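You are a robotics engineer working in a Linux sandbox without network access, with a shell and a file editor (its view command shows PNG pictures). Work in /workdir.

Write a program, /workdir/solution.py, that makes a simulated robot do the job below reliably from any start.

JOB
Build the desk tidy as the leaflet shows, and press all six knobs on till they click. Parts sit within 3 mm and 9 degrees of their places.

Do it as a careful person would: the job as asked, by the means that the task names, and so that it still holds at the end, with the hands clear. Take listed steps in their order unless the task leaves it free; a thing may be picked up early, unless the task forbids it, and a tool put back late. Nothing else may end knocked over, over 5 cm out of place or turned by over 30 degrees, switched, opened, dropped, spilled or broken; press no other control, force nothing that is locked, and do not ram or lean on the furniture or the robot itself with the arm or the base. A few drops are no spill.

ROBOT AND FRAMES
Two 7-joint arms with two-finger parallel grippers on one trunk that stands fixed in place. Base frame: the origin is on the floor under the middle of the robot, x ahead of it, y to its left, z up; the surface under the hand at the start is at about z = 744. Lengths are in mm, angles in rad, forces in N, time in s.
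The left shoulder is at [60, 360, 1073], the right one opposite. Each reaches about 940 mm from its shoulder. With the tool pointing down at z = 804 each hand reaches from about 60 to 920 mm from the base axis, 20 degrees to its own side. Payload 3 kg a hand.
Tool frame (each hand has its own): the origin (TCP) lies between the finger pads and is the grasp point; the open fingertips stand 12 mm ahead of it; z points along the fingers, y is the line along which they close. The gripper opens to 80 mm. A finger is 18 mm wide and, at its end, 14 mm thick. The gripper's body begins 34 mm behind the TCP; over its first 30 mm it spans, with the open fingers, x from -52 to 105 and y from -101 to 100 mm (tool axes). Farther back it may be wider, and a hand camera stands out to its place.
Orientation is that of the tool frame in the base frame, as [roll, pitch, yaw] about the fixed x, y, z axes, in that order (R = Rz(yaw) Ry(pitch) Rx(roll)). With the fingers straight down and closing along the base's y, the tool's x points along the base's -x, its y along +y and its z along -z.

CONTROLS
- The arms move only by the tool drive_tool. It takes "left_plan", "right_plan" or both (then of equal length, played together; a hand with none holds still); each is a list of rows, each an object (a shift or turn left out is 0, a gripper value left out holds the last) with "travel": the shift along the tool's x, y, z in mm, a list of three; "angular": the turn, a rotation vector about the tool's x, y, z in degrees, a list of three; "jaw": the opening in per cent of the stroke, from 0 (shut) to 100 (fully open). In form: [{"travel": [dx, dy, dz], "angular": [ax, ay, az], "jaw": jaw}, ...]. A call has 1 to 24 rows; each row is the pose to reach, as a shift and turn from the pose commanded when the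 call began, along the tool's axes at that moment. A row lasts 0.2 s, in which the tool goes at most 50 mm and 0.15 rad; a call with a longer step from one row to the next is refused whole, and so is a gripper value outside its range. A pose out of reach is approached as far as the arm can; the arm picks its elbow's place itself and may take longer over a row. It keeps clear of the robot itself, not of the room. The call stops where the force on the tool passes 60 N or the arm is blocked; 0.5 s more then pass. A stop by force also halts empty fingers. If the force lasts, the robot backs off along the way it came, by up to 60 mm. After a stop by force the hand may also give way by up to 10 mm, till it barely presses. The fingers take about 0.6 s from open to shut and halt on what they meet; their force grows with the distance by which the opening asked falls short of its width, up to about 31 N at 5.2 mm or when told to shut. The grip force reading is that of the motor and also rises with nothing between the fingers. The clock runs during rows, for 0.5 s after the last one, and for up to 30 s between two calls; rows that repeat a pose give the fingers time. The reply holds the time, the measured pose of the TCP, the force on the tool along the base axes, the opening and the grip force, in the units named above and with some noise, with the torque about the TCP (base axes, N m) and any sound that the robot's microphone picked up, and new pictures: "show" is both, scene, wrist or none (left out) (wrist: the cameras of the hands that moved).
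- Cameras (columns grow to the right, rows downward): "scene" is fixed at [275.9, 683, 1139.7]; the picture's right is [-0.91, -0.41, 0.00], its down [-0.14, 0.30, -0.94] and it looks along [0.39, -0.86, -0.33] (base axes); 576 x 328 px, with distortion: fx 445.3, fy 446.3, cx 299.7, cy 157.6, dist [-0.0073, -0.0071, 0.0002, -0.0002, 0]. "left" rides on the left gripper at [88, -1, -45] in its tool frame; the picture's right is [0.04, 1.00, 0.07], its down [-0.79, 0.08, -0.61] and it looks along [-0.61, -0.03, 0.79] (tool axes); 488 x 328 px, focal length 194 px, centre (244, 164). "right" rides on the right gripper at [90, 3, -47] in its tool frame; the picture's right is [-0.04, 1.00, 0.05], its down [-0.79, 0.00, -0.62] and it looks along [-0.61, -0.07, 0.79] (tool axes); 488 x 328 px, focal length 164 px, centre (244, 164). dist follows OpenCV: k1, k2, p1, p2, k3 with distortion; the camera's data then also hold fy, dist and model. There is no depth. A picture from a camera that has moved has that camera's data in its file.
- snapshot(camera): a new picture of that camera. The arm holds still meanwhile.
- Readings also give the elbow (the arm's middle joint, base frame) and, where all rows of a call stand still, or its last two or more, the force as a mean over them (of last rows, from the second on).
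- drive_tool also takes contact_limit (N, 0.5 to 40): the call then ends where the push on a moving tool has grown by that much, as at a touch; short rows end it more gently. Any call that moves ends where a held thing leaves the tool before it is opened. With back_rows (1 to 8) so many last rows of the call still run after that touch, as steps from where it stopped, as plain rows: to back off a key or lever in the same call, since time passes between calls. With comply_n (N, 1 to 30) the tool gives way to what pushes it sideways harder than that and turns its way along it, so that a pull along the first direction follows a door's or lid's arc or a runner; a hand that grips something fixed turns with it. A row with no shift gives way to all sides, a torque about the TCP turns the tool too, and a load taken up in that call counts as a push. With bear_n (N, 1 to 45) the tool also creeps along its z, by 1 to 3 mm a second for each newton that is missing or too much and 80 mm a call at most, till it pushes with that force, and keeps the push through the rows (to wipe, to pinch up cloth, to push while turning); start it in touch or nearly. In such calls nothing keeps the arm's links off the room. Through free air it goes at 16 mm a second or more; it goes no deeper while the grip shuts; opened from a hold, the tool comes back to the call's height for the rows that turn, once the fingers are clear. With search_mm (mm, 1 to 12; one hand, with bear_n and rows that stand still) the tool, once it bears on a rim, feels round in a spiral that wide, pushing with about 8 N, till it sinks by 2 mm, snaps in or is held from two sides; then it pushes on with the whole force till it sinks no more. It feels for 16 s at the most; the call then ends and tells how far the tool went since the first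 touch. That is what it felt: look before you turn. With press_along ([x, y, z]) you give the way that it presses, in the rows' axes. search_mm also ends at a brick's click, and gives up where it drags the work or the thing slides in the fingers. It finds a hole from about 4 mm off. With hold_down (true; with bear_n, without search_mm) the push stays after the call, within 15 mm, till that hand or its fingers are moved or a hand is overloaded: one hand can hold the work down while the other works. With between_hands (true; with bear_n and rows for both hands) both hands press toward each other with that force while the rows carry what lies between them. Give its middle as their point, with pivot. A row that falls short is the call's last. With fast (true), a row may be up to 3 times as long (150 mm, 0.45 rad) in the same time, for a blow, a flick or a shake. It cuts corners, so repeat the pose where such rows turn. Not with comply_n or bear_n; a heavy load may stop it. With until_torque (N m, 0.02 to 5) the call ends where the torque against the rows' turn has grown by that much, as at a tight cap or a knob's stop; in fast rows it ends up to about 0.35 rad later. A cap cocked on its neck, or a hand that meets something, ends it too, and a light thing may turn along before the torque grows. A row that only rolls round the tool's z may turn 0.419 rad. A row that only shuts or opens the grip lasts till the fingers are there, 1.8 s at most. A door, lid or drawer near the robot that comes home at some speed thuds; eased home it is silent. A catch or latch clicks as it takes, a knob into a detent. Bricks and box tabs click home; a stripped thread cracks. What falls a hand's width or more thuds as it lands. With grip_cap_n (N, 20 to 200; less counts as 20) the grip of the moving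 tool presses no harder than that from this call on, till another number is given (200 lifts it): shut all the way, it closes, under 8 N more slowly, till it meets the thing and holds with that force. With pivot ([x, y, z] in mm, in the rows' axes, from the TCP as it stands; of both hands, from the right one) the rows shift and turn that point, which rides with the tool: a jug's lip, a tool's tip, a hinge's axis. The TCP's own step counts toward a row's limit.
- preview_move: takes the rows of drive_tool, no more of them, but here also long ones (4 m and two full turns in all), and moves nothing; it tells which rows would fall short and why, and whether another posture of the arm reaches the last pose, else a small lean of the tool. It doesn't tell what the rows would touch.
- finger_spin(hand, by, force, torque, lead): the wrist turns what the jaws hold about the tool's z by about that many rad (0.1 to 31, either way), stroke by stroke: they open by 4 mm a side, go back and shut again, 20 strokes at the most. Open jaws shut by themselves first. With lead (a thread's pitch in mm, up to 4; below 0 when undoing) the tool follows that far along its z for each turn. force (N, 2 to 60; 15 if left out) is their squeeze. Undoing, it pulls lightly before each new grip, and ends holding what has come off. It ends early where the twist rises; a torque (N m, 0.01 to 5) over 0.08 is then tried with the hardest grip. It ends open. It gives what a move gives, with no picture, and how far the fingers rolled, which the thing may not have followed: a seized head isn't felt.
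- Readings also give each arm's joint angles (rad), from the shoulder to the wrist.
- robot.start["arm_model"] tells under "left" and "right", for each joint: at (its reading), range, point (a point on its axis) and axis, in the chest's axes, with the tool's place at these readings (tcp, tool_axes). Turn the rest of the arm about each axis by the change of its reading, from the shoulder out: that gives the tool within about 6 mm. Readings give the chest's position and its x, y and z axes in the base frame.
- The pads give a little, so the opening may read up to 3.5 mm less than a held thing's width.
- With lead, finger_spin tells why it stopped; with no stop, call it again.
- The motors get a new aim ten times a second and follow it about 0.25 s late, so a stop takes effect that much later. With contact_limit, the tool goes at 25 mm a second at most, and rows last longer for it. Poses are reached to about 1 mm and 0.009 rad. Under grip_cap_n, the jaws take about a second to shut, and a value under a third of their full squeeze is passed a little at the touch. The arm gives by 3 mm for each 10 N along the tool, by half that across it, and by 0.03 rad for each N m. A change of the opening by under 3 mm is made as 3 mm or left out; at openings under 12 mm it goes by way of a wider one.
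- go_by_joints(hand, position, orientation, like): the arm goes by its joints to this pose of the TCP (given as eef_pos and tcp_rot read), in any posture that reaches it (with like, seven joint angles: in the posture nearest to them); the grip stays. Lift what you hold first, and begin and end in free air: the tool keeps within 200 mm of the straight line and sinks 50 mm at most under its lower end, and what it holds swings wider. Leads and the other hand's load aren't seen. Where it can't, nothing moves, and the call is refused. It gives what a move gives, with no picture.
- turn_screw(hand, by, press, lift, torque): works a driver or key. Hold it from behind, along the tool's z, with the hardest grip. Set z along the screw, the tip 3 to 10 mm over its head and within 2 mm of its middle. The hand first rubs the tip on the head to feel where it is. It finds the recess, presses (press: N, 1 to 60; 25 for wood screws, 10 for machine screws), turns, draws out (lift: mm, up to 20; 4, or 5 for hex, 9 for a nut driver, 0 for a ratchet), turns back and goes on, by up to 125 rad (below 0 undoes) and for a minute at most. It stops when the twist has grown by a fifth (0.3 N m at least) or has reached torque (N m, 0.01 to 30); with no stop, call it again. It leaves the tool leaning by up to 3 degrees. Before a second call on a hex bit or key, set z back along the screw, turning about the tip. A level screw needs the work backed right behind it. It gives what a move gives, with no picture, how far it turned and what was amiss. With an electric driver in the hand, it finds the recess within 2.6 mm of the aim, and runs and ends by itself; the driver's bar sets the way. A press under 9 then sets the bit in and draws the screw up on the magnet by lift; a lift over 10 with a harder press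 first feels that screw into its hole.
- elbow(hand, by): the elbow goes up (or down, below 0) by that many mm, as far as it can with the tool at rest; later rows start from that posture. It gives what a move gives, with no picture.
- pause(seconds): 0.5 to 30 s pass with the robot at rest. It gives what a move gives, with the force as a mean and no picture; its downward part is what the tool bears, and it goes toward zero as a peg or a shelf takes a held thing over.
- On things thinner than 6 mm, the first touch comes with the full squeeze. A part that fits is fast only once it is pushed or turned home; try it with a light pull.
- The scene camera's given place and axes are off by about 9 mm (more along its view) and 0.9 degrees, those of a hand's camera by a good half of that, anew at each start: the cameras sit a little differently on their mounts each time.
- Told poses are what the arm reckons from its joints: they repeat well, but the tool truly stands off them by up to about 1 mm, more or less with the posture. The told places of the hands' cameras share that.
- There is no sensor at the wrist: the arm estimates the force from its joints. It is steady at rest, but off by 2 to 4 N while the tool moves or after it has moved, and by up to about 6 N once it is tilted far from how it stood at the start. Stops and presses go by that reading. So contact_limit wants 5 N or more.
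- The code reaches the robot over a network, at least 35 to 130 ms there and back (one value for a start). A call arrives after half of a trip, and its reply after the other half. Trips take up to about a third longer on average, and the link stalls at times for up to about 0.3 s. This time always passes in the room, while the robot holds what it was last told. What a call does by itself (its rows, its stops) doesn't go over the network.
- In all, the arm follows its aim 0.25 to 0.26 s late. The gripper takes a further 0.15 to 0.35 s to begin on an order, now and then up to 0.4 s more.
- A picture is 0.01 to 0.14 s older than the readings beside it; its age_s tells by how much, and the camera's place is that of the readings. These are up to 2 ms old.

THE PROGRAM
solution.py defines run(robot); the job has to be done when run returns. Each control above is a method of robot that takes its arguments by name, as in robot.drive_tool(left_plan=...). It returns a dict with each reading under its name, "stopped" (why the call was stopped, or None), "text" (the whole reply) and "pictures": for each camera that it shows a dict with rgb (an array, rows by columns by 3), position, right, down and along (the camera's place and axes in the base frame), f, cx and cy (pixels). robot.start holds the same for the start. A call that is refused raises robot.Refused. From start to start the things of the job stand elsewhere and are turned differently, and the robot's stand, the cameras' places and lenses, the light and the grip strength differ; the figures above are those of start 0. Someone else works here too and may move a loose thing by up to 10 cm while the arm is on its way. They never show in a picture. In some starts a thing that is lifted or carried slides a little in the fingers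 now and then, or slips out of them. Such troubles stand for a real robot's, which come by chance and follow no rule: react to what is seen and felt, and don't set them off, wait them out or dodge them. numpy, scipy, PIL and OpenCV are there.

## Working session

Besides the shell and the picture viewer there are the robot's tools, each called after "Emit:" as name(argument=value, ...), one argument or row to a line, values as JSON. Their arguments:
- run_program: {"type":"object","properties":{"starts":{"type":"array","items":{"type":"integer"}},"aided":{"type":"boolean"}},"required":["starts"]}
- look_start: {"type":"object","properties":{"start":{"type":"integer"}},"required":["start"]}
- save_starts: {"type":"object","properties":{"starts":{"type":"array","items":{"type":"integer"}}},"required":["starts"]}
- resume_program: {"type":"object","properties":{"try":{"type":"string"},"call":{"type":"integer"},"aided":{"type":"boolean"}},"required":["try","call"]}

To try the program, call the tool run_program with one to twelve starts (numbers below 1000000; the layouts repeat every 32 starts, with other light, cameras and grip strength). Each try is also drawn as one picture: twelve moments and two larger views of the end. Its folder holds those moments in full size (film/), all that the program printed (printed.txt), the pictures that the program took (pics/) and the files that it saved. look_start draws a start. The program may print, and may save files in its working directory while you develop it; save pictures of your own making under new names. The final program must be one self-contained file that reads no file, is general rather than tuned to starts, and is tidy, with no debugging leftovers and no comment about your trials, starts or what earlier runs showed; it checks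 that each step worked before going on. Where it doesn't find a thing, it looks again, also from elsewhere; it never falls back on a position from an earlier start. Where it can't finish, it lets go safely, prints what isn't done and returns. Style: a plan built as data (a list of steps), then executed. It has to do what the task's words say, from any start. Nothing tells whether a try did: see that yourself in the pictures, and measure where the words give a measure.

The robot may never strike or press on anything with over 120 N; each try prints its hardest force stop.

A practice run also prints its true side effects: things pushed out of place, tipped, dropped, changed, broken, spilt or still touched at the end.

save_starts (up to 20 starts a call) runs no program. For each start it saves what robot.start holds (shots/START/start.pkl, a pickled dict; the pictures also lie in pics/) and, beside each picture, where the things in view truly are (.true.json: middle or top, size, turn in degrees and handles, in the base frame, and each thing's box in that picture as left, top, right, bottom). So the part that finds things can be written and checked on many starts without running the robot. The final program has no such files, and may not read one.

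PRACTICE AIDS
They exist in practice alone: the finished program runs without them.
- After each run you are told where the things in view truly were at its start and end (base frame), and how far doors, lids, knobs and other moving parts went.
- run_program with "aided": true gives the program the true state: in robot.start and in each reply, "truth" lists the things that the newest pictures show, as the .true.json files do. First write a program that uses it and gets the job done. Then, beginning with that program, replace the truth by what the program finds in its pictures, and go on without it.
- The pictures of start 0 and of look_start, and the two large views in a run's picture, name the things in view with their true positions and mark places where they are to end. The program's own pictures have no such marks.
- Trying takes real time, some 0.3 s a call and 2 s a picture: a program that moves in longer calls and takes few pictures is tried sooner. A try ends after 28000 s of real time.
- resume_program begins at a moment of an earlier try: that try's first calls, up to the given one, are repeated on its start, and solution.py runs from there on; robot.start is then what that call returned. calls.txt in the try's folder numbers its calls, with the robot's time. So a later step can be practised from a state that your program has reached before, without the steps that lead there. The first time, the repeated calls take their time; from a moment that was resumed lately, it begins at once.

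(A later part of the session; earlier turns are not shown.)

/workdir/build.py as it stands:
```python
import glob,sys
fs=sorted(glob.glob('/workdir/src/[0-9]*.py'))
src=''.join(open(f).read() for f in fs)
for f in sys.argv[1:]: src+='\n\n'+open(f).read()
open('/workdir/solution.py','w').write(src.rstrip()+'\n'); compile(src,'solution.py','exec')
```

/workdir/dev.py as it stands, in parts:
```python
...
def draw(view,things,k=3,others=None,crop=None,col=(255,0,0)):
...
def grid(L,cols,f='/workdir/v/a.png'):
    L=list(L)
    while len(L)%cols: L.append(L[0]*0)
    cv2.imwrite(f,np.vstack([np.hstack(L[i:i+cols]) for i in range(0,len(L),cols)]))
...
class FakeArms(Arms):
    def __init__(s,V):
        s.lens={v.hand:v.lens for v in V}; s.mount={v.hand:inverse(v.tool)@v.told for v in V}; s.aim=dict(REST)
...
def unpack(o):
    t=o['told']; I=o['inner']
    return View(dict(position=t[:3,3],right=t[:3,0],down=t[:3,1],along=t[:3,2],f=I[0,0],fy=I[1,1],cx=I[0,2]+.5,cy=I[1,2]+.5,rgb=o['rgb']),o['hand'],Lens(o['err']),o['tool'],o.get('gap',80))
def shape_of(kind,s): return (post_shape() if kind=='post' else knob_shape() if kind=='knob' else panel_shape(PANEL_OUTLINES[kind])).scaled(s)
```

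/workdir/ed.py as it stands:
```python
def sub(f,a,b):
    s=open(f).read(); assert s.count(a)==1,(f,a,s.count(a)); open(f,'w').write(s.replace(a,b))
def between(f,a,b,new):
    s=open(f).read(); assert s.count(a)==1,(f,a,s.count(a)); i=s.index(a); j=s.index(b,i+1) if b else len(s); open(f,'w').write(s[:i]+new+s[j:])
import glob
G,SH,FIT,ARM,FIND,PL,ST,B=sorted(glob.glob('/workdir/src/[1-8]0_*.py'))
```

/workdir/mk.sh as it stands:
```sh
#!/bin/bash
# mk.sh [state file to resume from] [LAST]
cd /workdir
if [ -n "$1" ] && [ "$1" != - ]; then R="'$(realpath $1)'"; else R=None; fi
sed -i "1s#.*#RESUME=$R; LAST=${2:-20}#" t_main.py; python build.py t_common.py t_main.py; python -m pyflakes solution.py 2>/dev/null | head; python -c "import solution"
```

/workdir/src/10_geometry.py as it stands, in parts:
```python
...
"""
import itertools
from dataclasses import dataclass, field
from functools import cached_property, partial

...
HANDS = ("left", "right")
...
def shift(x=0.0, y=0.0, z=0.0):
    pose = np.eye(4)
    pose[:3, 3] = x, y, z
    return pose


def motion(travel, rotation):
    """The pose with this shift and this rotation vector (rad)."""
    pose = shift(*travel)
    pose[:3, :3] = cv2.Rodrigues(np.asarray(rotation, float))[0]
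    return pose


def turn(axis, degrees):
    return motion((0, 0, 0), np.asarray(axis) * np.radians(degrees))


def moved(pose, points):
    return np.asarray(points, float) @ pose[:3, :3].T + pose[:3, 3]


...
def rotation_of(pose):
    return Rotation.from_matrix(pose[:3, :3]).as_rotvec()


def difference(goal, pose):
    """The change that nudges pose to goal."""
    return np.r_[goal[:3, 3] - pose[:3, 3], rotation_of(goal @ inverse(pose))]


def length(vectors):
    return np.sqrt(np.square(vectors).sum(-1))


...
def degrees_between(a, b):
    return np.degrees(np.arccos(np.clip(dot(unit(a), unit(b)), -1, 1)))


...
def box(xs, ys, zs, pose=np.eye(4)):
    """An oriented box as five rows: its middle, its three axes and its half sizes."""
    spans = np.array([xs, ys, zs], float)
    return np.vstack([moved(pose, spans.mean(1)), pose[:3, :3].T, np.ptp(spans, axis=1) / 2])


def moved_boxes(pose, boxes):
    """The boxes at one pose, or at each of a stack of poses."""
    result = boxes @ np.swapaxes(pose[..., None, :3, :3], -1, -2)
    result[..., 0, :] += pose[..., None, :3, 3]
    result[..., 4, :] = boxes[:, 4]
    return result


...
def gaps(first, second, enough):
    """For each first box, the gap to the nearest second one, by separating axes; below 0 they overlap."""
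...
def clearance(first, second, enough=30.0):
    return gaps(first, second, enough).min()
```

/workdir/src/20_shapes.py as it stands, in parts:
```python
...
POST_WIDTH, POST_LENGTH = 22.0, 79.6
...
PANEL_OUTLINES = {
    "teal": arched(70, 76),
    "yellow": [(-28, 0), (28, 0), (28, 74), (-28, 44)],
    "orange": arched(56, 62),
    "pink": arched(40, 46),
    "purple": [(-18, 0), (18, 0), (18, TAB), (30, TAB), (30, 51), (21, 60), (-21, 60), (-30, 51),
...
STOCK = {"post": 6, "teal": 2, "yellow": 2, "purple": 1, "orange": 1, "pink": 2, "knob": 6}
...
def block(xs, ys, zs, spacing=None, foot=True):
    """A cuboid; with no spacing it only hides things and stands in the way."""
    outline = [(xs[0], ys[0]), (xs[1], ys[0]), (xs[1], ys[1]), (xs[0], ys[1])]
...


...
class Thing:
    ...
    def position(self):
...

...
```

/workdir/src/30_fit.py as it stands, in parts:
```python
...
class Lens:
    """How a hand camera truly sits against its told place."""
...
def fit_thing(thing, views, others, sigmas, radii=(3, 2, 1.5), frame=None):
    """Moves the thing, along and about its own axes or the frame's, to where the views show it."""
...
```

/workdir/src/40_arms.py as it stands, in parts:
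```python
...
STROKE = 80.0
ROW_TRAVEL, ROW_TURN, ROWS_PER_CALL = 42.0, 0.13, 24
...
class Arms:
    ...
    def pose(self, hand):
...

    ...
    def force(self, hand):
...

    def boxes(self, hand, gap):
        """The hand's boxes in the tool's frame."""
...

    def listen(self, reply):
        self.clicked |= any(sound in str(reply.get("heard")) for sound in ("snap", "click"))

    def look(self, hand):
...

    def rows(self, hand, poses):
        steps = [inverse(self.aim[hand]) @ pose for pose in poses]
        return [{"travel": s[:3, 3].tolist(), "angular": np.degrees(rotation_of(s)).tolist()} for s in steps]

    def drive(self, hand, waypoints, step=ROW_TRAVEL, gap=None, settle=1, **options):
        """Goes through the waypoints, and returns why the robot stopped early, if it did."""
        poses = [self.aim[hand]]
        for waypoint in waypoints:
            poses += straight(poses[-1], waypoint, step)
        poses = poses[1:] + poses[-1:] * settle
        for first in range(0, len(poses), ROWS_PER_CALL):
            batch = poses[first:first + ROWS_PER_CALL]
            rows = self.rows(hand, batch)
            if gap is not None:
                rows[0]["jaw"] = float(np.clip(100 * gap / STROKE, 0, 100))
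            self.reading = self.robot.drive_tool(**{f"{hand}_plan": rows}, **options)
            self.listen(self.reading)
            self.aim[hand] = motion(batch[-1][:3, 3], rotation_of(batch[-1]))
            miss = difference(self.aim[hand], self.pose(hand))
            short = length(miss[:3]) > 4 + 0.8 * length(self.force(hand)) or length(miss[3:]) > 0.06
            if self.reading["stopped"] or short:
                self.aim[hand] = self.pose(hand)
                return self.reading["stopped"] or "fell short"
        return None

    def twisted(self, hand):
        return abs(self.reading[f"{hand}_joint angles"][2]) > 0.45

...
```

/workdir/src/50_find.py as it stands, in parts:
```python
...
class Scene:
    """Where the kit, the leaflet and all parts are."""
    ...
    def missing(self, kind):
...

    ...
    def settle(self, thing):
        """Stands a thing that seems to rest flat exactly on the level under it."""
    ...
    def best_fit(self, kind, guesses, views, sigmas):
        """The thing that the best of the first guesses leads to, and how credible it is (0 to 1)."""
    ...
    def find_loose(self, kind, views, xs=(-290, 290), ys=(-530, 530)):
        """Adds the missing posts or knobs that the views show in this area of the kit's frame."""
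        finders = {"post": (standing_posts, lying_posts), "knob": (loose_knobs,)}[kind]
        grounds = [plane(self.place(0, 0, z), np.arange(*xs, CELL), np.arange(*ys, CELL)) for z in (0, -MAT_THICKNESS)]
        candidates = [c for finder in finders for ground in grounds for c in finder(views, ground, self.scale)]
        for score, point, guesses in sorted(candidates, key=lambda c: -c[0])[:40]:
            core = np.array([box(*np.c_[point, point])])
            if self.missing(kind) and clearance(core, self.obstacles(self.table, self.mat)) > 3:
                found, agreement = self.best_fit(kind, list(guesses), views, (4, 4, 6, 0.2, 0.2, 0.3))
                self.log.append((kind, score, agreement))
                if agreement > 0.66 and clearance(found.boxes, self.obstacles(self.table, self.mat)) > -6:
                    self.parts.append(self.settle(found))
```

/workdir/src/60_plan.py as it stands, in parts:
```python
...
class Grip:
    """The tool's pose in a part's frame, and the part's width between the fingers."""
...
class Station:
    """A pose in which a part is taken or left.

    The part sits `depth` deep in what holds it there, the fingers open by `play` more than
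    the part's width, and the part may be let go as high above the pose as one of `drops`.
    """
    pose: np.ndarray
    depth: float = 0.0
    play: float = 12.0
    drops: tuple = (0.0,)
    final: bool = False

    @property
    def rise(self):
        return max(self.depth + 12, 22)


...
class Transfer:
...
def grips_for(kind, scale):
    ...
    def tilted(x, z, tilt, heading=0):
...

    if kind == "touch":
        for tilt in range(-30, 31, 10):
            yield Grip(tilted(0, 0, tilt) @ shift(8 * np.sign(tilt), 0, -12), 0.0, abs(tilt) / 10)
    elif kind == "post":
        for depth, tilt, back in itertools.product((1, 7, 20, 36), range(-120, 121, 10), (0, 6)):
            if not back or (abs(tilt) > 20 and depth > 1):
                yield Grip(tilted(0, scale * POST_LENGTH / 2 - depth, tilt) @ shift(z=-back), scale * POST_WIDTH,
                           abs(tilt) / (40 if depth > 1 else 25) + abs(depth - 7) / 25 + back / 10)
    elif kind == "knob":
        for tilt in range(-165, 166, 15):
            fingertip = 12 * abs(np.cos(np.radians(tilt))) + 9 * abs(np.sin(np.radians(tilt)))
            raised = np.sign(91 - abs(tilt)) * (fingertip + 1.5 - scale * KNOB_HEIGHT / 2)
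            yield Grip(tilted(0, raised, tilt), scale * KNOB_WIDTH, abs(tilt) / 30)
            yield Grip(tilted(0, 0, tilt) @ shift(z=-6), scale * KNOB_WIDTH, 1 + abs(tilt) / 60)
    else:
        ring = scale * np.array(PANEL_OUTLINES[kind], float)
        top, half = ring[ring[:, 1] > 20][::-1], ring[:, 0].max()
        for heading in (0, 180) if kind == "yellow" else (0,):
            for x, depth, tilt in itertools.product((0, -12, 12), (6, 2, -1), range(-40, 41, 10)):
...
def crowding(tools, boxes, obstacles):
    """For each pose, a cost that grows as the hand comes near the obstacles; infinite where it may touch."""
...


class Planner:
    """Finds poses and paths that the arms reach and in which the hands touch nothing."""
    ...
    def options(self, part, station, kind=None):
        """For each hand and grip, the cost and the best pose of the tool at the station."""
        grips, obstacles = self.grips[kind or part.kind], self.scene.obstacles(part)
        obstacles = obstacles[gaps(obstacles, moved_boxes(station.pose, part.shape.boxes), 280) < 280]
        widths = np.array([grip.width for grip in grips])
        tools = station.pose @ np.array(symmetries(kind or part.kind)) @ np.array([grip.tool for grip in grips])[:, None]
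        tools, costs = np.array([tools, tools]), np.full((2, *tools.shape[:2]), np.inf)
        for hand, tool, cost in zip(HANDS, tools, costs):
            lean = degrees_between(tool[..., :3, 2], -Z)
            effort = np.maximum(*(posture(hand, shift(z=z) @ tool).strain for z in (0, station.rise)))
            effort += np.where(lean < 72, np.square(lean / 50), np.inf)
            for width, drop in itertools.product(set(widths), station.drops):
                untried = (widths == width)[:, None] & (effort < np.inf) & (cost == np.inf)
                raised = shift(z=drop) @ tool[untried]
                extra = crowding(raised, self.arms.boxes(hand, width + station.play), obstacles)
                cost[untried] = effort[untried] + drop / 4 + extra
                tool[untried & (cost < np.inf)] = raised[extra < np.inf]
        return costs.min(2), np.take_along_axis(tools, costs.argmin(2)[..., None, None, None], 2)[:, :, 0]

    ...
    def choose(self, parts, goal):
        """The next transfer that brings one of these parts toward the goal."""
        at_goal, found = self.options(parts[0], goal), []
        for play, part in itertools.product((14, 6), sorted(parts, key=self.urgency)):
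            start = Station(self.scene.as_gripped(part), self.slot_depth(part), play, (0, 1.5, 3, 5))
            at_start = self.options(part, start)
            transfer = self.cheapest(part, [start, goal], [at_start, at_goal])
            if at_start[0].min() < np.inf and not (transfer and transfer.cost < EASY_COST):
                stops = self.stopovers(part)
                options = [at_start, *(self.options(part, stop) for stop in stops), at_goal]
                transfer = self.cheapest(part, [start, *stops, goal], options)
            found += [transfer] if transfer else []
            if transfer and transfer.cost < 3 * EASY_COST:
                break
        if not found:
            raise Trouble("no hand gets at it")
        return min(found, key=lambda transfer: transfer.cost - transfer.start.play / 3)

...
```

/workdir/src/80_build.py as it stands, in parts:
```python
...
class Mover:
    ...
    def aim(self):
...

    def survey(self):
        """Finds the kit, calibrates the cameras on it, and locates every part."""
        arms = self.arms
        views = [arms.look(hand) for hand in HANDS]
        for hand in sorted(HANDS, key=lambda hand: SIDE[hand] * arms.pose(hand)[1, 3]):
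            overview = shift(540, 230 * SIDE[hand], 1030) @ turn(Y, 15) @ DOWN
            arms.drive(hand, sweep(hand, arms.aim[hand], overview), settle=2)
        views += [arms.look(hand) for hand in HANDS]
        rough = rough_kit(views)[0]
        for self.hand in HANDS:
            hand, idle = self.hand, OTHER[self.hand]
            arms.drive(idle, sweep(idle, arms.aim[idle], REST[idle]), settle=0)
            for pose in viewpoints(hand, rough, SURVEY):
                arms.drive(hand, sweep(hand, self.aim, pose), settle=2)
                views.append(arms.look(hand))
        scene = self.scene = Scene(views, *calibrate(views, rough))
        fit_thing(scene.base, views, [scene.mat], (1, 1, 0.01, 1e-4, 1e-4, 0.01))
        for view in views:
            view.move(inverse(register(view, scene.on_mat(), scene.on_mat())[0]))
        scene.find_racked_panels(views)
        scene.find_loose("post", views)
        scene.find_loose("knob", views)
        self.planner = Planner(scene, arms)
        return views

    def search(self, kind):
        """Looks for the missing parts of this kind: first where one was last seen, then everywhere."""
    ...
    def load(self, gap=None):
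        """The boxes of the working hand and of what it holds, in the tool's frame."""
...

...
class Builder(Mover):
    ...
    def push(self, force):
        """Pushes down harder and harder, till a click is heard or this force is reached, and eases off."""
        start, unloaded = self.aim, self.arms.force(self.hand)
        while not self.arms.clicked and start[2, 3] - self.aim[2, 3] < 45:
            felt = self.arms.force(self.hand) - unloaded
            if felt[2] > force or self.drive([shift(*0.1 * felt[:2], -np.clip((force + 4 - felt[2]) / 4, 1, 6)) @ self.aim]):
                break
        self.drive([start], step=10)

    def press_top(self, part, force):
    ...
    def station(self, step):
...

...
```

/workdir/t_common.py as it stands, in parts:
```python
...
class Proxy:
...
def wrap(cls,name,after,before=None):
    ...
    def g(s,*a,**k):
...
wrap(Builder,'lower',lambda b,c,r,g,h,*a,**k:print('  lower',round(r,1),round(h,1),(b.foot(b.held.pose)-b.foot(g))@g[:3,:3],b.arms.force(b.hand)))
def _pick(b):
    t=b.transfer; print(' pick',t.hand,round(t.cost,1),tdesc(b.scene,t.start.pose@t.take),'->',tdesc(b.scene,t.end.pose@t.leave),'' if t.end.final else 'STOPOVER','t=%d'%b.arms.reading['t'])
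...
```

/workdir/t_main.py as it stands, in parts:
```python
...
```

```bash
cd /workdir
cat > lg.py <<'E'
import pickle,sys,numpy as np
np.set_printoptions(precision=2,suppress=True,linewidth=200)
run,h,a,b=sys.argv[1],{'l':'left','r':'right'}[sys.argv[2]],int(sys.argv[3]),int(sys.argv[4])
for n,k,o in pickle.load(open(run+'/log.pkl','rb')):
    if a<=n<=b and h+'_eef_pos' in o: print(n,k[:2],o['t'],o[h+'_eef_pos'],np.round(o[h+'_tcp_rot'],2),o[h+'_ft_force'],o[h+'_finger_gap'],np.array(o[h+'_joint angles']) if len(sys.argv)>5 else '')
E
python lg.py runs/017_start141 l 243 246 j; python lg.py runs/017_start141 r 245 258; echo; python lg.py runs/017_start147 l 141 152;  python lg.py runs/017_start147 l 283 286 j; cat > m23.py <<'E'
from dev import *
run=sys.argv[1]; W,T=pickle.load(open(run+'/sv.pkl','rb')); V=[unpack(o) for o in W]
S=state(sorted(glob.glob(run+'/state_0_*'))[0]); S.parts=[p for p in S.parts if p.kind in PANEL_OUTLINES]
S.find_loose('post',V); print([(round(float(a),2),round(float(b),2)) for k,a,b in S.log]); print([p.position.round() for p in S.parts if p.kind=='post'])
E
cat >> dev.py <<'E'
def state(name):
    d=pickle.load(open(name,'rb')); g=Scene.__init__.__globals__; keep=g['find_leaflet']; lp=d['leaf']
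    g['find_leaflet']=lambda v,t:Thing('leaflet',block(*np.c_[lp[1][0]-lp[1][4],lp[1][0]+lp[1][4]]),lp[0]); S=Scene([],d['kit'],d['scale']); g['find_leaflet']=keep
    S.base.pose=d['base']; S.parts=[Thing(k,S.shapes[k],p,bi) for k,p,bi in d['parts']]
    A=S.arms=FakeArms([]); A.lens={h:Lens(d['lens'][h]) for h in HANDS}; A.mount=d['mount']; return S
E
python m23.py runs/017_start147
```

```text
243 dr 393.2 [626.0, -26.1, 899.4] [ 3.14  0.   -3.05] [-0.1, 1.2, -1.1] 26.9 [ 1.35  0.89 -0.96  1.6   0.8   1.08  0.25]
245 dr 395.2 [625.7, -26.2, 949.7] [ 3.14  0.   -3.05] [0.9, 1.0, -2.3] 26.9 [ 1.36  0.82 -1.    1.59  0.73  1.15  0.29]
246 go 397.2 [625.4, -26.3, 949.5] [ 3.14  0.   -3.05] [0.8, 0.1, -0.7] 26.9 [ 0.86  0.56 -0.31  1.62  0.2   0.99  0.58]
245 dr 395.2 [382.5, -501.2, 1039.8] [-3.14 -0.   -3.13] [0.6, -1.1, -1.0] 26.9 
246 go 397.2 [382.6, -501.3, 1039.8] [-3.14 -0.   -3.13] [0.4, -1.2, -1.4] 26.9 
247 dr 401.6 [382.6, -501.2, 1039.8] [-3.14 -0.   -3.13] [0.5, -1.3, -0.6] 26.9 
248 dr 407.1 [466.9, 290.3, 894.1] [-3.14 -0.   -2.63] [1.4, -1.0, 0.0] 26.9 
249 dr 409.1 [472.8, 291.3, 899.0] [-3.14 -0.   -2.63] [0.8, -2.0, -0.2] 26.9 
250 dr 410.4 [472.8, 291.3, 899.0] [-3.14 -0.   -2.63] [0.9, -1.6, -0.1] 34.7 
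252 dr 411.9 [474.6, 290.6, 848.8] [-3.14 -0.   -2.64] [1.0, -0.1, 0.0] 34.7 
254 dr 413.8 [474.4, 291.0, 827.3] [-3.14  0.   -2.64] [1.2, -1.4, 0.5] 34.7 
255 dr 415.1 [474.4, 291.0, 827.2] [-3.14  0.   -2.64] [1.1, -1.5, 0.5] 20.7 
256 dr 416.2 [474.7, 290.8, 843.0] [-3.14 -0.   -2.64] [0.7, -0.9, -0.7] 20.7 
257 dr 419.4 [620.2, 104.8, 944.1] [ 3.14 -0.   -3.06] [0.4, -1.4, -0.7] 0.0 
258 dr 424.1 [379.8, -500.3, 1039.3] [ 3.14 -0.    3.14] [1.1, -2.4, 0.0] 0.0 

141 dr 258.5 [379.5, 499.4, 1040.5] [3.14 0.   3.14] [0.3, -1.9, -0.7] 27.8 
142 dr 263.9 [430.8, -39.5, 929.7] [-3.14 -0.    0.47] [-1.1, 0.8, -1.0] 27.8 
143 dr 267.3 [454.3, -284.7, 879.7] [-3.14  0.   -0.74] [-1.6, 0.3, -0.7] 27.8 
144 dr 268.5 [454.3, -284.7, 879.6] [-3.14  0.   -0.74] [-1.6, 0.4, -0.7] 35.9 
146 dr 270.0 [453.1, -285.0, 833.6] [-3.14  0.   -0.73] [-0.6, -1.5, 0.3] 35.9 
148 dr 271.6 [453.6, -285.2, 832.3] [ 3.14 -0.   -0.74] [-0.2, -0.2, -1.1] 35.9 
149 dr 277.0 [405.8, 229.6, 990.1] [ 3.14 -0.    1.81] [0.0, -1.6, -2.5] 35.9 
150 dr 280.2 [381.0, 499.0, 1046.9] [3.13 0.   3.14] [-0.9, 0.0, -1.5] 35.9 
151 dr 282.1 [381.1, 498.9, 1096.4] [3.13 0.   3.14] [-0.9, -0.3, -0.1] 35.9 
152 go 283.4 [381.3, 499.0, 1096.7] [3.13 0.   3.14] [-1.0, -0.8, -0.3] 35.9 
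283 dr 532.9 [627.2, 61.1, 881.5] [3.14 0.   3.04] [-1.4, -1.9, -2.1] 27.8 [ 0.52  0.51 -0.03  1.86  0.02  0.76  0.37]
285 dr 537.4 [379.4, 502.1, 1038.8] [-3.14 -0.    3.14] [-0.4, -1.6, -1.2] 27.8 [ 0.03 -0.64 -0.43  2.71 -0.29  1.04 -0.18]
286 dr 542.8 [379.3, 501.6, 1039.0] [-3.14 -0.    3.14] [0.1, -2.0, -0.6] 27.8 [ 0.03 -0.64 -0.43  2.71 -0.29  1.05 -0.18]
[(1.01, 0.92), (0.98, 0.94), (0.94, 0.64), (0.91, 0.88), (0.8, 0.92), (0.5, 0.77), (0.41, 0.44), (0.35, 0.24), (0.3, 0.76), (0.3, 0.51), (0.28, 0.28), (0.27, 0.29), (0.27, 0.94), (0.26, 0.0), (0.26, 0.0), (0.25, 0.0), (0.25, 0.0), (0.25, 0.11), (0.24, 0.0), (0.24, 0.18), (0.23, 0.04), (0.23, 0.0), (0.22, 0.14), (0.22, 0.0), (0.22, 0.0), (0.22, 0.0), (0.21, 0.16), (0.21, 0.0), (0.21, 0.0), (0.21, 0.0), (0.21, 0.0), (0.21, 0.0), (0.21, 0.0)]
[array([521., 352., 771.]), array([602., 276., 781.]), array([ 455., -285.,  781.]), array([766., -21., 771.]), array([ 665., -410.,  742.])]
```

```bash
cd /workdir && cat > m24.py <<'E'
from dev import *
def held_views(run):
    W=pickle.load(open(run+'/views.pkl','rb')); s=pickle.load(open(sorted(glob.glob(run+'/state_*'))[0],'rb'))['scale']; sh={k:shape_of(k,s) for k in STOCK}
    for n,p,parts,T in W:
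        oth=[Thing(k,sh[k],q) for k,q,b,h in parts]; H=[o for o,q in zip(oth,parts) if q[3]]
        if H: yield n,unpack(p),H[0],oth
if __name__=='__main__':
  O=[]
  for run,calls in (('runs/017_start141',[81]),('runs/017_start147',[450,527])):
    for n,v,t,oth in held_views(run):
        if n not in calls: continue
        O.append(draw(v,[t],k=2,others=oth,crop=400)); p0=t.pose; R=[]
        for x,z,a in itertools.product((-6,-3,0,3,6),(-6,-3,0,3,6),(-10,-5,0,5,10)):
            t.pose=v.tool@shift(x,0,z)@turn(Y,a)@inverse(v.tool)@p0
            f=fit_thing(t,[v],oth,(2,.2,2,.003,.05,.005),frame=v.tool); d=difference(inverse(v.tool)@t.pose@inverse(p0)@v.tool,np.eye(4)); d[3:]*=57.3
            R.append((f.agreement,f.count,d,t.pose))
        R.sort(key=lambda r:-r[0]); print(n); [print('  %.2f/%d'%r[:2],r[2]) for r in R[:4]]
        t.pose=R[0][3]; O.append(draw(v,[t],k=2,others=oth,crop=400))
  grid(O[::2]+O[1::2],3)
E
python m24.py
```

```text
81
  0.97/66 [ -0.36  -0.14   2.59  -0.06 -10.43   0.3 ]
  0.96/66 [-0.74 -0.13  2.73 -0.05 -9.63  0.26]
  0.95/66 [-0.94 -0.13  2.84 -0.04 -8.67  0.23]
  0.94/64 [-1.66 -0.11  3.21 -0.03 -7.87  0.2 ]
450
  0.71/28 [-2.78 -0.21  3.01  0.06  3.62 -0.16]
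  0.71/28 [-4.16 -0.26  4.88  0.06  4.84 -0.21]
  0.68/36 [ 4.3   0.06  1.6   0.   -3.48 -0.03]
  0.67/30 [-5.78 -0.21  4.01  0.05  9.57 -0.15]
527
  1.00/24 [ 2.15  0.25 -1.74 -0.02  1.98  0.01]
  0.97/31 [ 2.22  0.34 -1.76 -0.02 -1.84  0.08]
  0.96/25 [ 2.4   0.24 -1.85 -0.02  2.43  0.04]
  0.95/22 [ 1.91  0.21 -1.53 -0.02 -2.02  0.01]
```

View /workdir/v/a.png

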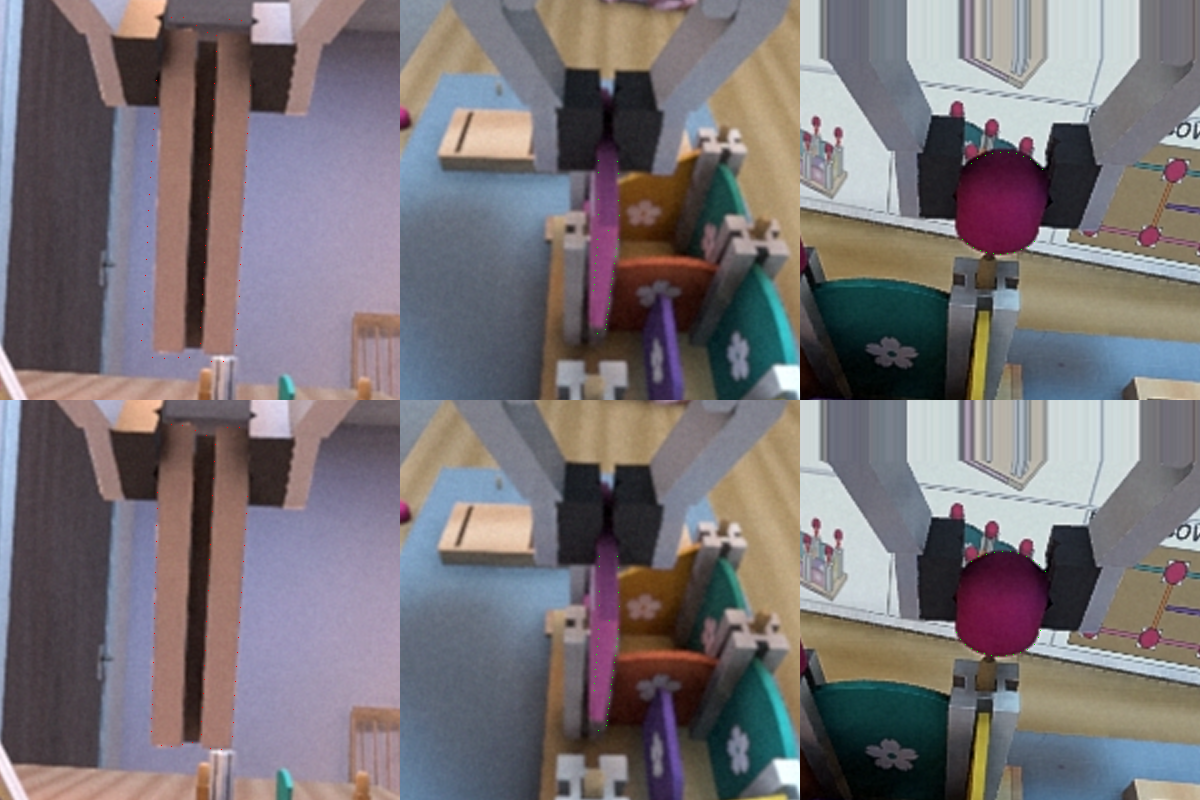

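```bash
cd /workdir && python - <<'E'
from ed import *
between(ARM,'''        for first in range(0, len(poses), ROWS_PER_CALL):''','    def twisted','''        for first in range(0, len(poses), ROWS_PER_CALL):
            stopped = self.play(hand, poses[first:first + ROWS_PER_CALL], gap, **options)
            if stopped:
                return stopped
        lag = difference(self.aim[hand], self.pose(hand)) / np.repeat([2.0, 0.02], 3)
        if abs(lag).max() > 1 and length(self.force(hand)) < 6 and not options:
            return self.play(hand, poses[-1:] * 3)
        return None

''')
between(ARM,'    def rows(','    def drive(','''    def play(self, hand, poses, gap=None, **options):
        """One call with a row for each pose; returns why it ended early, if it did."""
        steps = [inverse(self.aim[hand]) @ pose for pose in poses]
        rows = [{"travel": s[:3, 3].tolist(), "angular": np.degrees(rotation_of(s)).tolist()} for s in steps]
        if gap is not None:
            rows[0]["jaw"] = float(np.clip(100 * gap / STROKE, 0, 100))
        self.reading = self.robot.drive_tool(**{f"{hand}_plan": rows}, **options)
        self.listen(self.reading)
        stopped = self.reading["stopped"] or next((key for key in self.reading if "out of reach" in key), None)
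        self.aim[hand] = self.pose(hand) if stopped else motion(poses[-1][:3, 3], rotation_of(poses[-1]))
        return stopped

''')
sub(ARM,'''        self.clicked |= any(sound in str(reply.get("heard")) for sound in ("snap", "click"))
''','''        """Notes a knob that clicks home or pops off again."""
        for sound in re.findall("snap|click|pop", str(reply.get("heard"))):
            self.clicked = sound != "pop"
''')
sub(G,'import itertools\n','import itertools\nimport re\n')
sub(B,'''till a click is heard or this force is reached, and eases off."""''','''till a click is heard or this force is reached, then just bears on."""''')
sub(B,'''        self.drive([start], step=10)
''','''        self.drive([shift(z=self.arms.pose(self.hand)[2, 3] - start[2, 3] - 3.5) @ start], step=5)
''')
sub(B,'''        self.planner = Planner(scene, arms)
        return views''','''        self.planner = Planner(scene, arms)
        for kind in STOCK:
            self.search(kind)
        return views''')
between(FIND,'''        for score, point, guesses in sorted(candidates''',None,'''        candidates = sorted(candidates, key=lambda candidate: -candidate[0])[:40]
        for least in (0.7, 0.6):
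            doubtful = []
            for score, point, guesses in candidates:
                taken = self.obstacles(self.table, self.mat)
                if self.missing(kind) and clearance(np.array([box(*np.c_[point, point])]), taken) > 3:
                    guesses = list(guesses)
                    found, agreement = self.best_fit(kind, guesses, views, (4, 4, 6, 0.2, 0.2, 0.3))
                    self.log.append((kind, score, agreement))
                    if agreement > least and clearance(found.boxes, taken) > -6:
                        self.parts.append(self.settle(found))
                    elif agreement > 0.4:
                        doubtful.append((score, point, guesses + [found.pose]))
            candidates = doubtful


''')
sub(PL,'''                           abs(tilt) / (40 if depth > 1 else 25) + abs(depth - 7) / 25 + back / 10)
''','''                           abs(tilt) / (40 if depth > 1 else 25) + abs(depth - 7) / 25 + back / 10)
        for tilt, bite in itertools.product((-90, 90), (4, 9)):
            yield Grip(tilted(0, 0, tilt) @ shift(z=bite - 12 - scale * POST_WIDTH / 2), scale * POST_WIDTH, 20 / bite)
''')
sub(PL,'''                extra = crowding(raised, self.arms.boxes(hand, width + station.play), obstacles)
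''','''                extra = crowding(raised, self.arms.boxes(hand, width + station.play), obstacles)
                if station.taken:
                    extra[gaps(moved_boxes(raised, BETWEEN_PADS)[:, 0], body, 0) > -2.5] = np.inf
''')
sub(PL,'''        obstacles = obstacles[gaps(obstacles, moved_boxes(station.pose, part.shape.boxes), 280) < 280]
''','''        body = moved_boxes(station.pose, part.shape.boxes)
        obstacles = obstacles[gaps(obstacles, body, 280) < 280]
''')
sub(PL,'''    final: bool = False
''','''    taken: bool = False
    final: bool = False
''')
sub(PL,'play, (0, 1.5, 3, 5))','play, (0, 1.5, 3, 5), taken=True)')
sub(SH,'''PALM = ''','''BETWEEN_PADS = np.array([box((-9, 9), (-50, 50), (-7, 12))])
PALM = ''')
sub('t_common.py',"def _pick(b):","""def _true(b,c,f,v):
    T=b.arms.robot.truth; p=b.held
    if not T: return
    S=np.vstack(p.shape.solids); mid=(S.min(0)+S.max(0))/2; pose=v.tool@c; m=moved(pose,mid)
    t=min(T,key=lambda t:length(t['centre']-m)); d=t['centre']-m; tilt=degrees_between(pose[:3,2],Z); tilt=min(tilt,180-tilt)
    if p.kind in t['name'] and length(d)<25 and (length(d)>1.9 or abs(min(t['tilt'],180-t['tilt'])-tilt)>1.9): print('  SLID',p.kind,'true-believed in tool axes',d@v.tool[:3,:3],'tilt',t['tilt'],round(tilt),'after fit',(t['centre']-moved(p.pose,mid))@v.tool[:3,:3])
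wrap(Builder,'check_hold',_true,lambda b,*a,**k:b.in_hand)
def _pick(b):""")
E
./mk.sh
```

```text
(no output)
```

Emit:
run_program(
  starts=[141,128,155,130],
  aided=true,
)

```text
start 141: the program crashed; ended at 442 s after 281 calls; force stops 0; side effects: none; picture: runs/018_start141/film.png
truly, at the start (base frame, mm): grooved post middle [474.0, 290.0, 797.0], turned 118.0 degrees; grooved post middle [440.0, 157.0, 787.0], turned 99.0 degrees; grooved post middle [795.0, 277.0, 760.0], turned 87.0 degrees; grooved post middle [505.0, -146.0, 797.0], turned 10.0 degrees; grooved post middle [510.0, -201.0, 797.0], turned -116.0 degrees; grooved post middle [710.0, -283.0, 787.0], turned -38.0 degrees; teal tidy panel middle [567.0, 214.0, 798.0], turned -85.0 degrees; teal tidy panel middle [653.0, -139.0, 798.0], turned 95.0 degrees; yellow tidy panel middle [511.0, 210.0, 797.0], turned 95.0 degrees; yellow tidy panel middle [710.0, -134.0, 797.0], turned 95.0 degrees; orange tidy panel middle [680.0, 224.0, 791.0], turned 95.0 degrees; purple divider middle [540.0, -148.0, 791.0], turned 95.0 degrees; pink tidy panel middle [597.0, -144.0, 784.0], turned 95.0 degrees; pink tidy panel middle [624.0, 219.0, 784.0], turned -85.0 degrees; raspberry knob middle [458.0, 357.0, 757.0], turned -19.0 degrees; raspberry knob middle [485.0, 69.0, 767.0], turned 153.0 degrees
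truly, at the end (base frame, mm): grooved post middle [618.0, 105.0, 808.0], turned 94.0 degrees; grooved post middle [624.0, 39.0, 808.0], turned 95.0 degrees; grooved post middle [690.0, 45.0, 808.0], turned -175.0 degrees; grooved post middle [684.0, 111.0, 808.0], turned 5.0 degrees; grooved post middle [629.0, -27.0, 808.0], turned 95.0 degrees; grooved post middle [695.0, -21.0, 808.0], turned -85.0 degrees; teal tidy panel middle [566.0, 214.0, 798.0], turned -85.0 degrees; teal tidy panel middle [653.0, -139.0, 798.0], turned 95.0 degrees; yellow tidy panel middle [511.0, 210.0, 797.0], turned 95.0 degrees; yellow tidy panel middle [710.0, -134.0, 797.0], turned 95.0 degrees; orange tidy panel middle [680.0, 224.0, 791.0], turned 95.0 degrees; purple divider middle [540.0, -148.0, 791.0], turned 95.0 degrees; pink tidy panel middle [597.0, -143.0, 784.0], turned 95.0 degrees; pink tidy panel middle [624.0, 219.0, 784.0], turned -85.0 degrees; raspberry knob middle [458.0, 357.0, 757.0], turned -19.0 degrees; raspberry knob middle [485.0, 69.0, 767.0], turned 153.0 degrees
.02  0.02 -0.12]
  #199 hold 0.87/86 [-0.36 -0.34  0.41  0.59 -0.16 -0.07]
  steer [ 0.37  0.4  86.58] [-0.18  0.28 -0.01]
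    #205 {'stopped': "stopped in row 9 (left hand): contact"}
  lower 7.9 67.2 [ 0.74 -0.4  75.01] [-1.   0.1 -1.9]
  steer [-0.03  0.03 86.61] [-0.06  0.23  0.45]
  lower -0.1 67.2 [-1.13  0.06 67.01] [ 0.1  1.8 -0.5]
  lower 0.5 -1.0 [-0.51 -0.17 -0.6 ] [-1.  -1.6 -1.5]
  #215 refit post 0.98/100 [-0.12 -0.56 -0.91  0.13]
STEP 5 front left post call 215
 pick right 1.8 [-121, 278, 72] lean0 hd23 -> [15, 70, 84] lean0 hd0  t=338
 untwist [1.356, 0.852, -1.021] [0.845, 0.576, -0.304]
  #225 refit post 0.95/117 [ 0.02  0.05 -0.01 -0.35]
  #228 refit post 0.94/103 [ 0.29  0.19 -0.03  0.03]
  #236 hold 0.94/71 [-0.11 -0.7  -0.5   0.57  0.15 -0.07]
  steer [ 0.17  0.09 87.13] [-0.02 -0.11 -0.26]
  lower -0.3 67.2 [ 0.2   0.29 66.83] [ 0.5  0.3 -0.1]
  lower 1.2 -1.0 [-0.21 -0.47  0.13] [0.3 0.1 1.8]
  #251 refit post 0.99/112 [ 0.47 -0.29 -0.4  -0.21]
STEP 6 left teal back panel call 251
 pick right 1.6 [-30, 189, 72] lean0 hd90 -> [85, 35, 81] lean0 hd89  t=390
  #256 refit teal 1.00/48 [-0.27  0.48 -0.    0.66]
  #259 refit teal 0.93/59 [ 0.27  0.28 -0.   -0.3 ]
    #260 {'stopped': "stopped in row 3 (right hand): contact"}
left teal back panel: the teal part cannot be reached: the hand met something
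Traceback (most recent call last):
  File "solution.py", line 1767, in run
    save_state(b,'state_%d_%d.pkl'%(i,r.n)); print('STEP',i,st.name,'call',r.n); b.do(st)
                                                                                 ~~~~^^^^
  File "solution.py", line 1683, in do
    if self.advance(step):
       ~~~~~~~~~~~~^^^^^^
  File "solution.py", line 1669, in advance
    self.search(step.kind)
    ~~~~~~~~~~~^^^^^^^^^^^
  File "solution.py", line 1729, in g
    c=before(s,*a,**k) if before else None; r=f(s,*a,**k)
                                              ~^^^^^^^^^^
  File "solution.py", line 1428, in search
    scene.find_loose(kind, views)
    ~~~~~~~~~~~~~~~~^^^^^^^^^^^^^
  File "solution.py", line 1056, in find_loose
    finders = {"post": (standing_posts, lying_posts), "knob": (loose_knobs,)}[kind]
              ~~~~~~~~~~~~~~~~~~~~~~~~~~~~~~~~~~~~~~~~~~~~~~~~~~~~~~~~~~~~~~~^^^^^^
KeyError: 'teal'

start 128: the program ran to its end; ended at 720 s after 542 calls; force stops 0; side effects: tidy panel is still touched; picture: runs/018_start128/film.png
truly, at the start (base frame, mm): grooved post middle [594.0, -81.0, 791.0], turned -87.0 degrees; grooved post middle [594.0, 38.0, 791.0], turned -84.0 degrees; grooved post middle [835.0, 16.0, 791.0], turned 171.0 degrees; grooved post middle [538.0, -378.0, 781.0], turned 52.0 degrees; grooved post middle [586.0, -150.0, 791.0], turned 108.0 degrees; grooved post middle [847.0, -315.0, 754.0], turned -100.0 degrees; teal tidy panel middle [703.0, 113.0, 792.0], turned -100.0 degrees; teal tidy panel middle [695.0, -246.0, 792.0], turned 80.0 degrees; yellow tidy panel middle [648.0, 123.0, 791.0], turned 80.0 degrees; yellow tidy panel middle [751.0, -256.0, 791.0], turned 80.0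 degrees; orange tidy panel middle [813.0, 94.0, 786.0], turned 80.0 degrees; purple divider middle [758.0, 103.0, 785.0], turned -100.0 degrees; pink tidy panel middle [640.0, -236.0, 778.0], turned -100.0 degrees; pink tidy panel middle [585.0, -226.0, 778.0], turned -100.0 degrees; raspberry knob middle [517.0, -158.0, 752.0], turned 169.0 degrees; raspberry knob middle [709.0, 259.0, 752.0], turned -152.0 degrees
truly, at the end (base frame, mm): grooved post middle [766.0, -144.0, 802.0], turned -100.0 degrees; grooved post middle [701.0, -133.0, 802.0], turned -100.0 degrees; grooved post middle [777.0, -80.0, 802.0], turned 174.0 degrees; grooved post middle [724.0, -4.0, 802.0], turned -100.0 degrees; grooved post middle [713.0, -69.0, 802.0], turned 80.0 degrees; grooved post middle [788.0, -15.0, 802.0], turned -100.0 degrees; teal tidy panel middle [703.0, 116.0, 792.0], turned -99.0 degrees; teal tidy panel middle [695.0, -246.0, 792.0], turned 80.0 degrees; yellow tidy panel middle [648.0, 123.0, 791.0], turned 80.0 degrees; yellow tidy panel middle [751.0, -256.0, 791.0], turned 80.0 degrees; orange tidy panel middle [813.0, 94.0, 786.0], turned 80.0 degrees; purple divider middle [758.0, 103.0, 785.0], turned -100.0 degrees; pink tidy panel middle [640.0, -236.0, 778.0], turned -100.0 degrees; pink tidy panel middle [585.0, -226.0, 778.0], turned -100.0 degrees; raspberry knob middle [517.0, -158.0, 752.0], turned 169.0 degrees; raspberry knob middle [709.0, 259.0, 752.0], turned -152.0 degrees

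start 155: the program ran to its end; ended at 944 s after 616 calls; force stops 0; side effects: none; picture: runs/018_start155/film.png
truly, at the start (base frame, mm): grooved post middle [626.0, -13.0, 780.0], turned 158.0 degrees; grooved post middle [515.0, 105.0, 770.0], turned -169.0 degrees; grooved post middle [839.0, -48.0, 770.0], turned 4.0 degrees; grooved post middle [519.0, -267.0, 770.0], turned 112.0 degrees; grooved post middle [561.0, -329.0, 780.0], turned -133.0 degrees; grooved post middle [778.0, -282.0, 780.0], turned -75.0 degrees; teal tidy panel middle [655.0, -211.0, 781.0], turned -88.0 degrees; teal tidy panel middle [596.0, -213.0, 781.0], turned -88.0 degrees; yellow tidy panel middle [583.0, 159.0, 780.0], turned -88.0 degrees; yellow tidy panel middle [759.0, 165.0, 780.0], turned -88.0 degrees; orange tidy panel middle [642.0, 161.0, 775.0], turned 92.0 degrees; purple divider middle [701.0, 163.0, 774.0], turned 92.0 degrees; pink tidy panel middle [772.0, -207.0, 767.0], turned 92.0 degrees; pink tidy panel middle [713.0, -209.0, 767.0], turned 92.0 degrees; raspberry knob middle [642.0, 282.0, 750.0], turned -52.0 degrees; raspberry knob middle [602.0, 208.0, 750.0], turned -148.0 degrees
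truly, at the end (base frame, mm): grooved post middle [760.0, 47.0, 792.0], turned -178.0 degrees; grooved post middle [693.0, -23.0, 792.0], turned 178.0 degrees; grooved post middle [762.0, -21.0, 792.0], turned 92.0 degrees; grooved post middle [695.0, -92.0, 792.0], turned 93.0 degrees; grooved post middle [691.0, 45.0, 792.0], turned -178.0 degrees; grooved post middle [764.0, -89.0, 792.0], turned -90.0 degrees; teal tidy panel middle [763.0, -56.0, 790.0], turned -88.0 degrees; teal tidy panel middle [761.0, 13.0, 790.0], turned -88.0 degrees; yellow tidy panel middle [726.0, 46.0, 789.0], turned 2.0 degrees; yellow tidy panel middle [730.0, -90.0, 789.0], turned 2.0 degrees; orange tidy panel middle [728.0, -22.0, 783.0], turned -178.0 degrees; purple divider middle [728.0, -57.0, 774.0], turned 92.0 degrees; pink tidy panel middle [694.0, -57.0, 776.0], turned 92.0 degrees; pink tidy panel middle [692.0, 11.0, 776.0], turned 92.0 degrees; raspberry knob middle [693.0, -23.0, 840.0], turned -53.0 degrees; raspberry knob middle [764.0, -90.0, 840.0], turned 171.0 degrees

start 130: the program ran to its end; ended at 958 s after 662 calls; force stops 0; side effects: tidy panel is still touched; picture: runs/018_start130/film.png
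truly, at the start (base frame, mm): grooved post middle [698.0, 498.0, 776.0], turned 53.0 degrees; grooved post middle [501.0, 371.0, 776.0], turned 50.0 degrees; grooved post middle [815.0, 372.0, 776.0], turned 147.0 degrees; grooved post middle [573.0, -170.0, 786.0], turned -156.0 degrees; grooved post middle [709.0, -195.0, 776.0], turned -162.0 degrees; grooved post middle [858.0, 185.0, 749.0], turned 106.0 degrees; teal tidy panel middle [632.0, 312.0, 788.0], turned -85.0 degrees; teal tidy panel middle [719.0, -46.0, 788.0], turned -85.0 degrees; yellow tidy panel middle [689.0, 317.0, 787.0], turned 95.0 degrees; yellow tidy panel middle [776.0, -42.0, 787.0], turned 95.0 degrees; orange tidy panel middle [575.0, 308.0, 781.0], turned 95.0 degrees; purple divider middle [747.0, 322.0, 780.0], turned 95.0 degrees; pink tidy panel middle [662.0, -51.0, 773.0], turned 95.0 degrees; pink tidy panel middle [604.0, -56.0, 773.0], turned -85.0 degrees; raspberry knob middle [509.0, 203.0, 746.0], turned 30.0 degrees; raspberry knob middle [573.0, -44.0, 756.0], turned 56.0 degrees
truly, at the end (base frame, mm): grooved post middle [691.0, 134.0, 798.0], turned 5.0 degrees; grooved post middle [696.0, 67.0, 798.0], turned -85.0 degrees; grooved post middle [757.0, 139.0, 798.0], turned 94.0 degrees; grooved post middle [685.0, 201.0, 798.0], turned -175.0 degrees; grooved post middle [763.0, 72.0, 798.0], turned 95.0 degrees; grooved post middle [752.0, 206.0, 798.0], turned -85.0 degrees; teal tidy panel middle [754.0, 173.0, 796.0], turned -86.0 degrees; teal tidy panel middle [759.0, 106.0, 796.0], turned -85.0 degrees; yellow tidy panel middle [719.0, 203.0, 795.0], turned 5.0 degrees; yellow tidy panel middle [742.0, 72.0, 876.0], turned 4.0 degrees; orange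 tidy panel middle [575.0, 308.0, 781.0], turned 95.0 degrees; purple divider middle [747.0, 322.0, 780.0], turned 95.0 degrees; pink tidy panel middle [661.0, -51.0, 773.0], turned 95.0 degrees; pink tidy panel middle [604.0, -56.0, 773.0], turned -85.0 degrees; raspberry knob middle [509.0, 203.0, 746.0], turned 30.0 degrees; raspberry knob middle [573.0, -44.0, 756.0], turned 55.0 degrees
```

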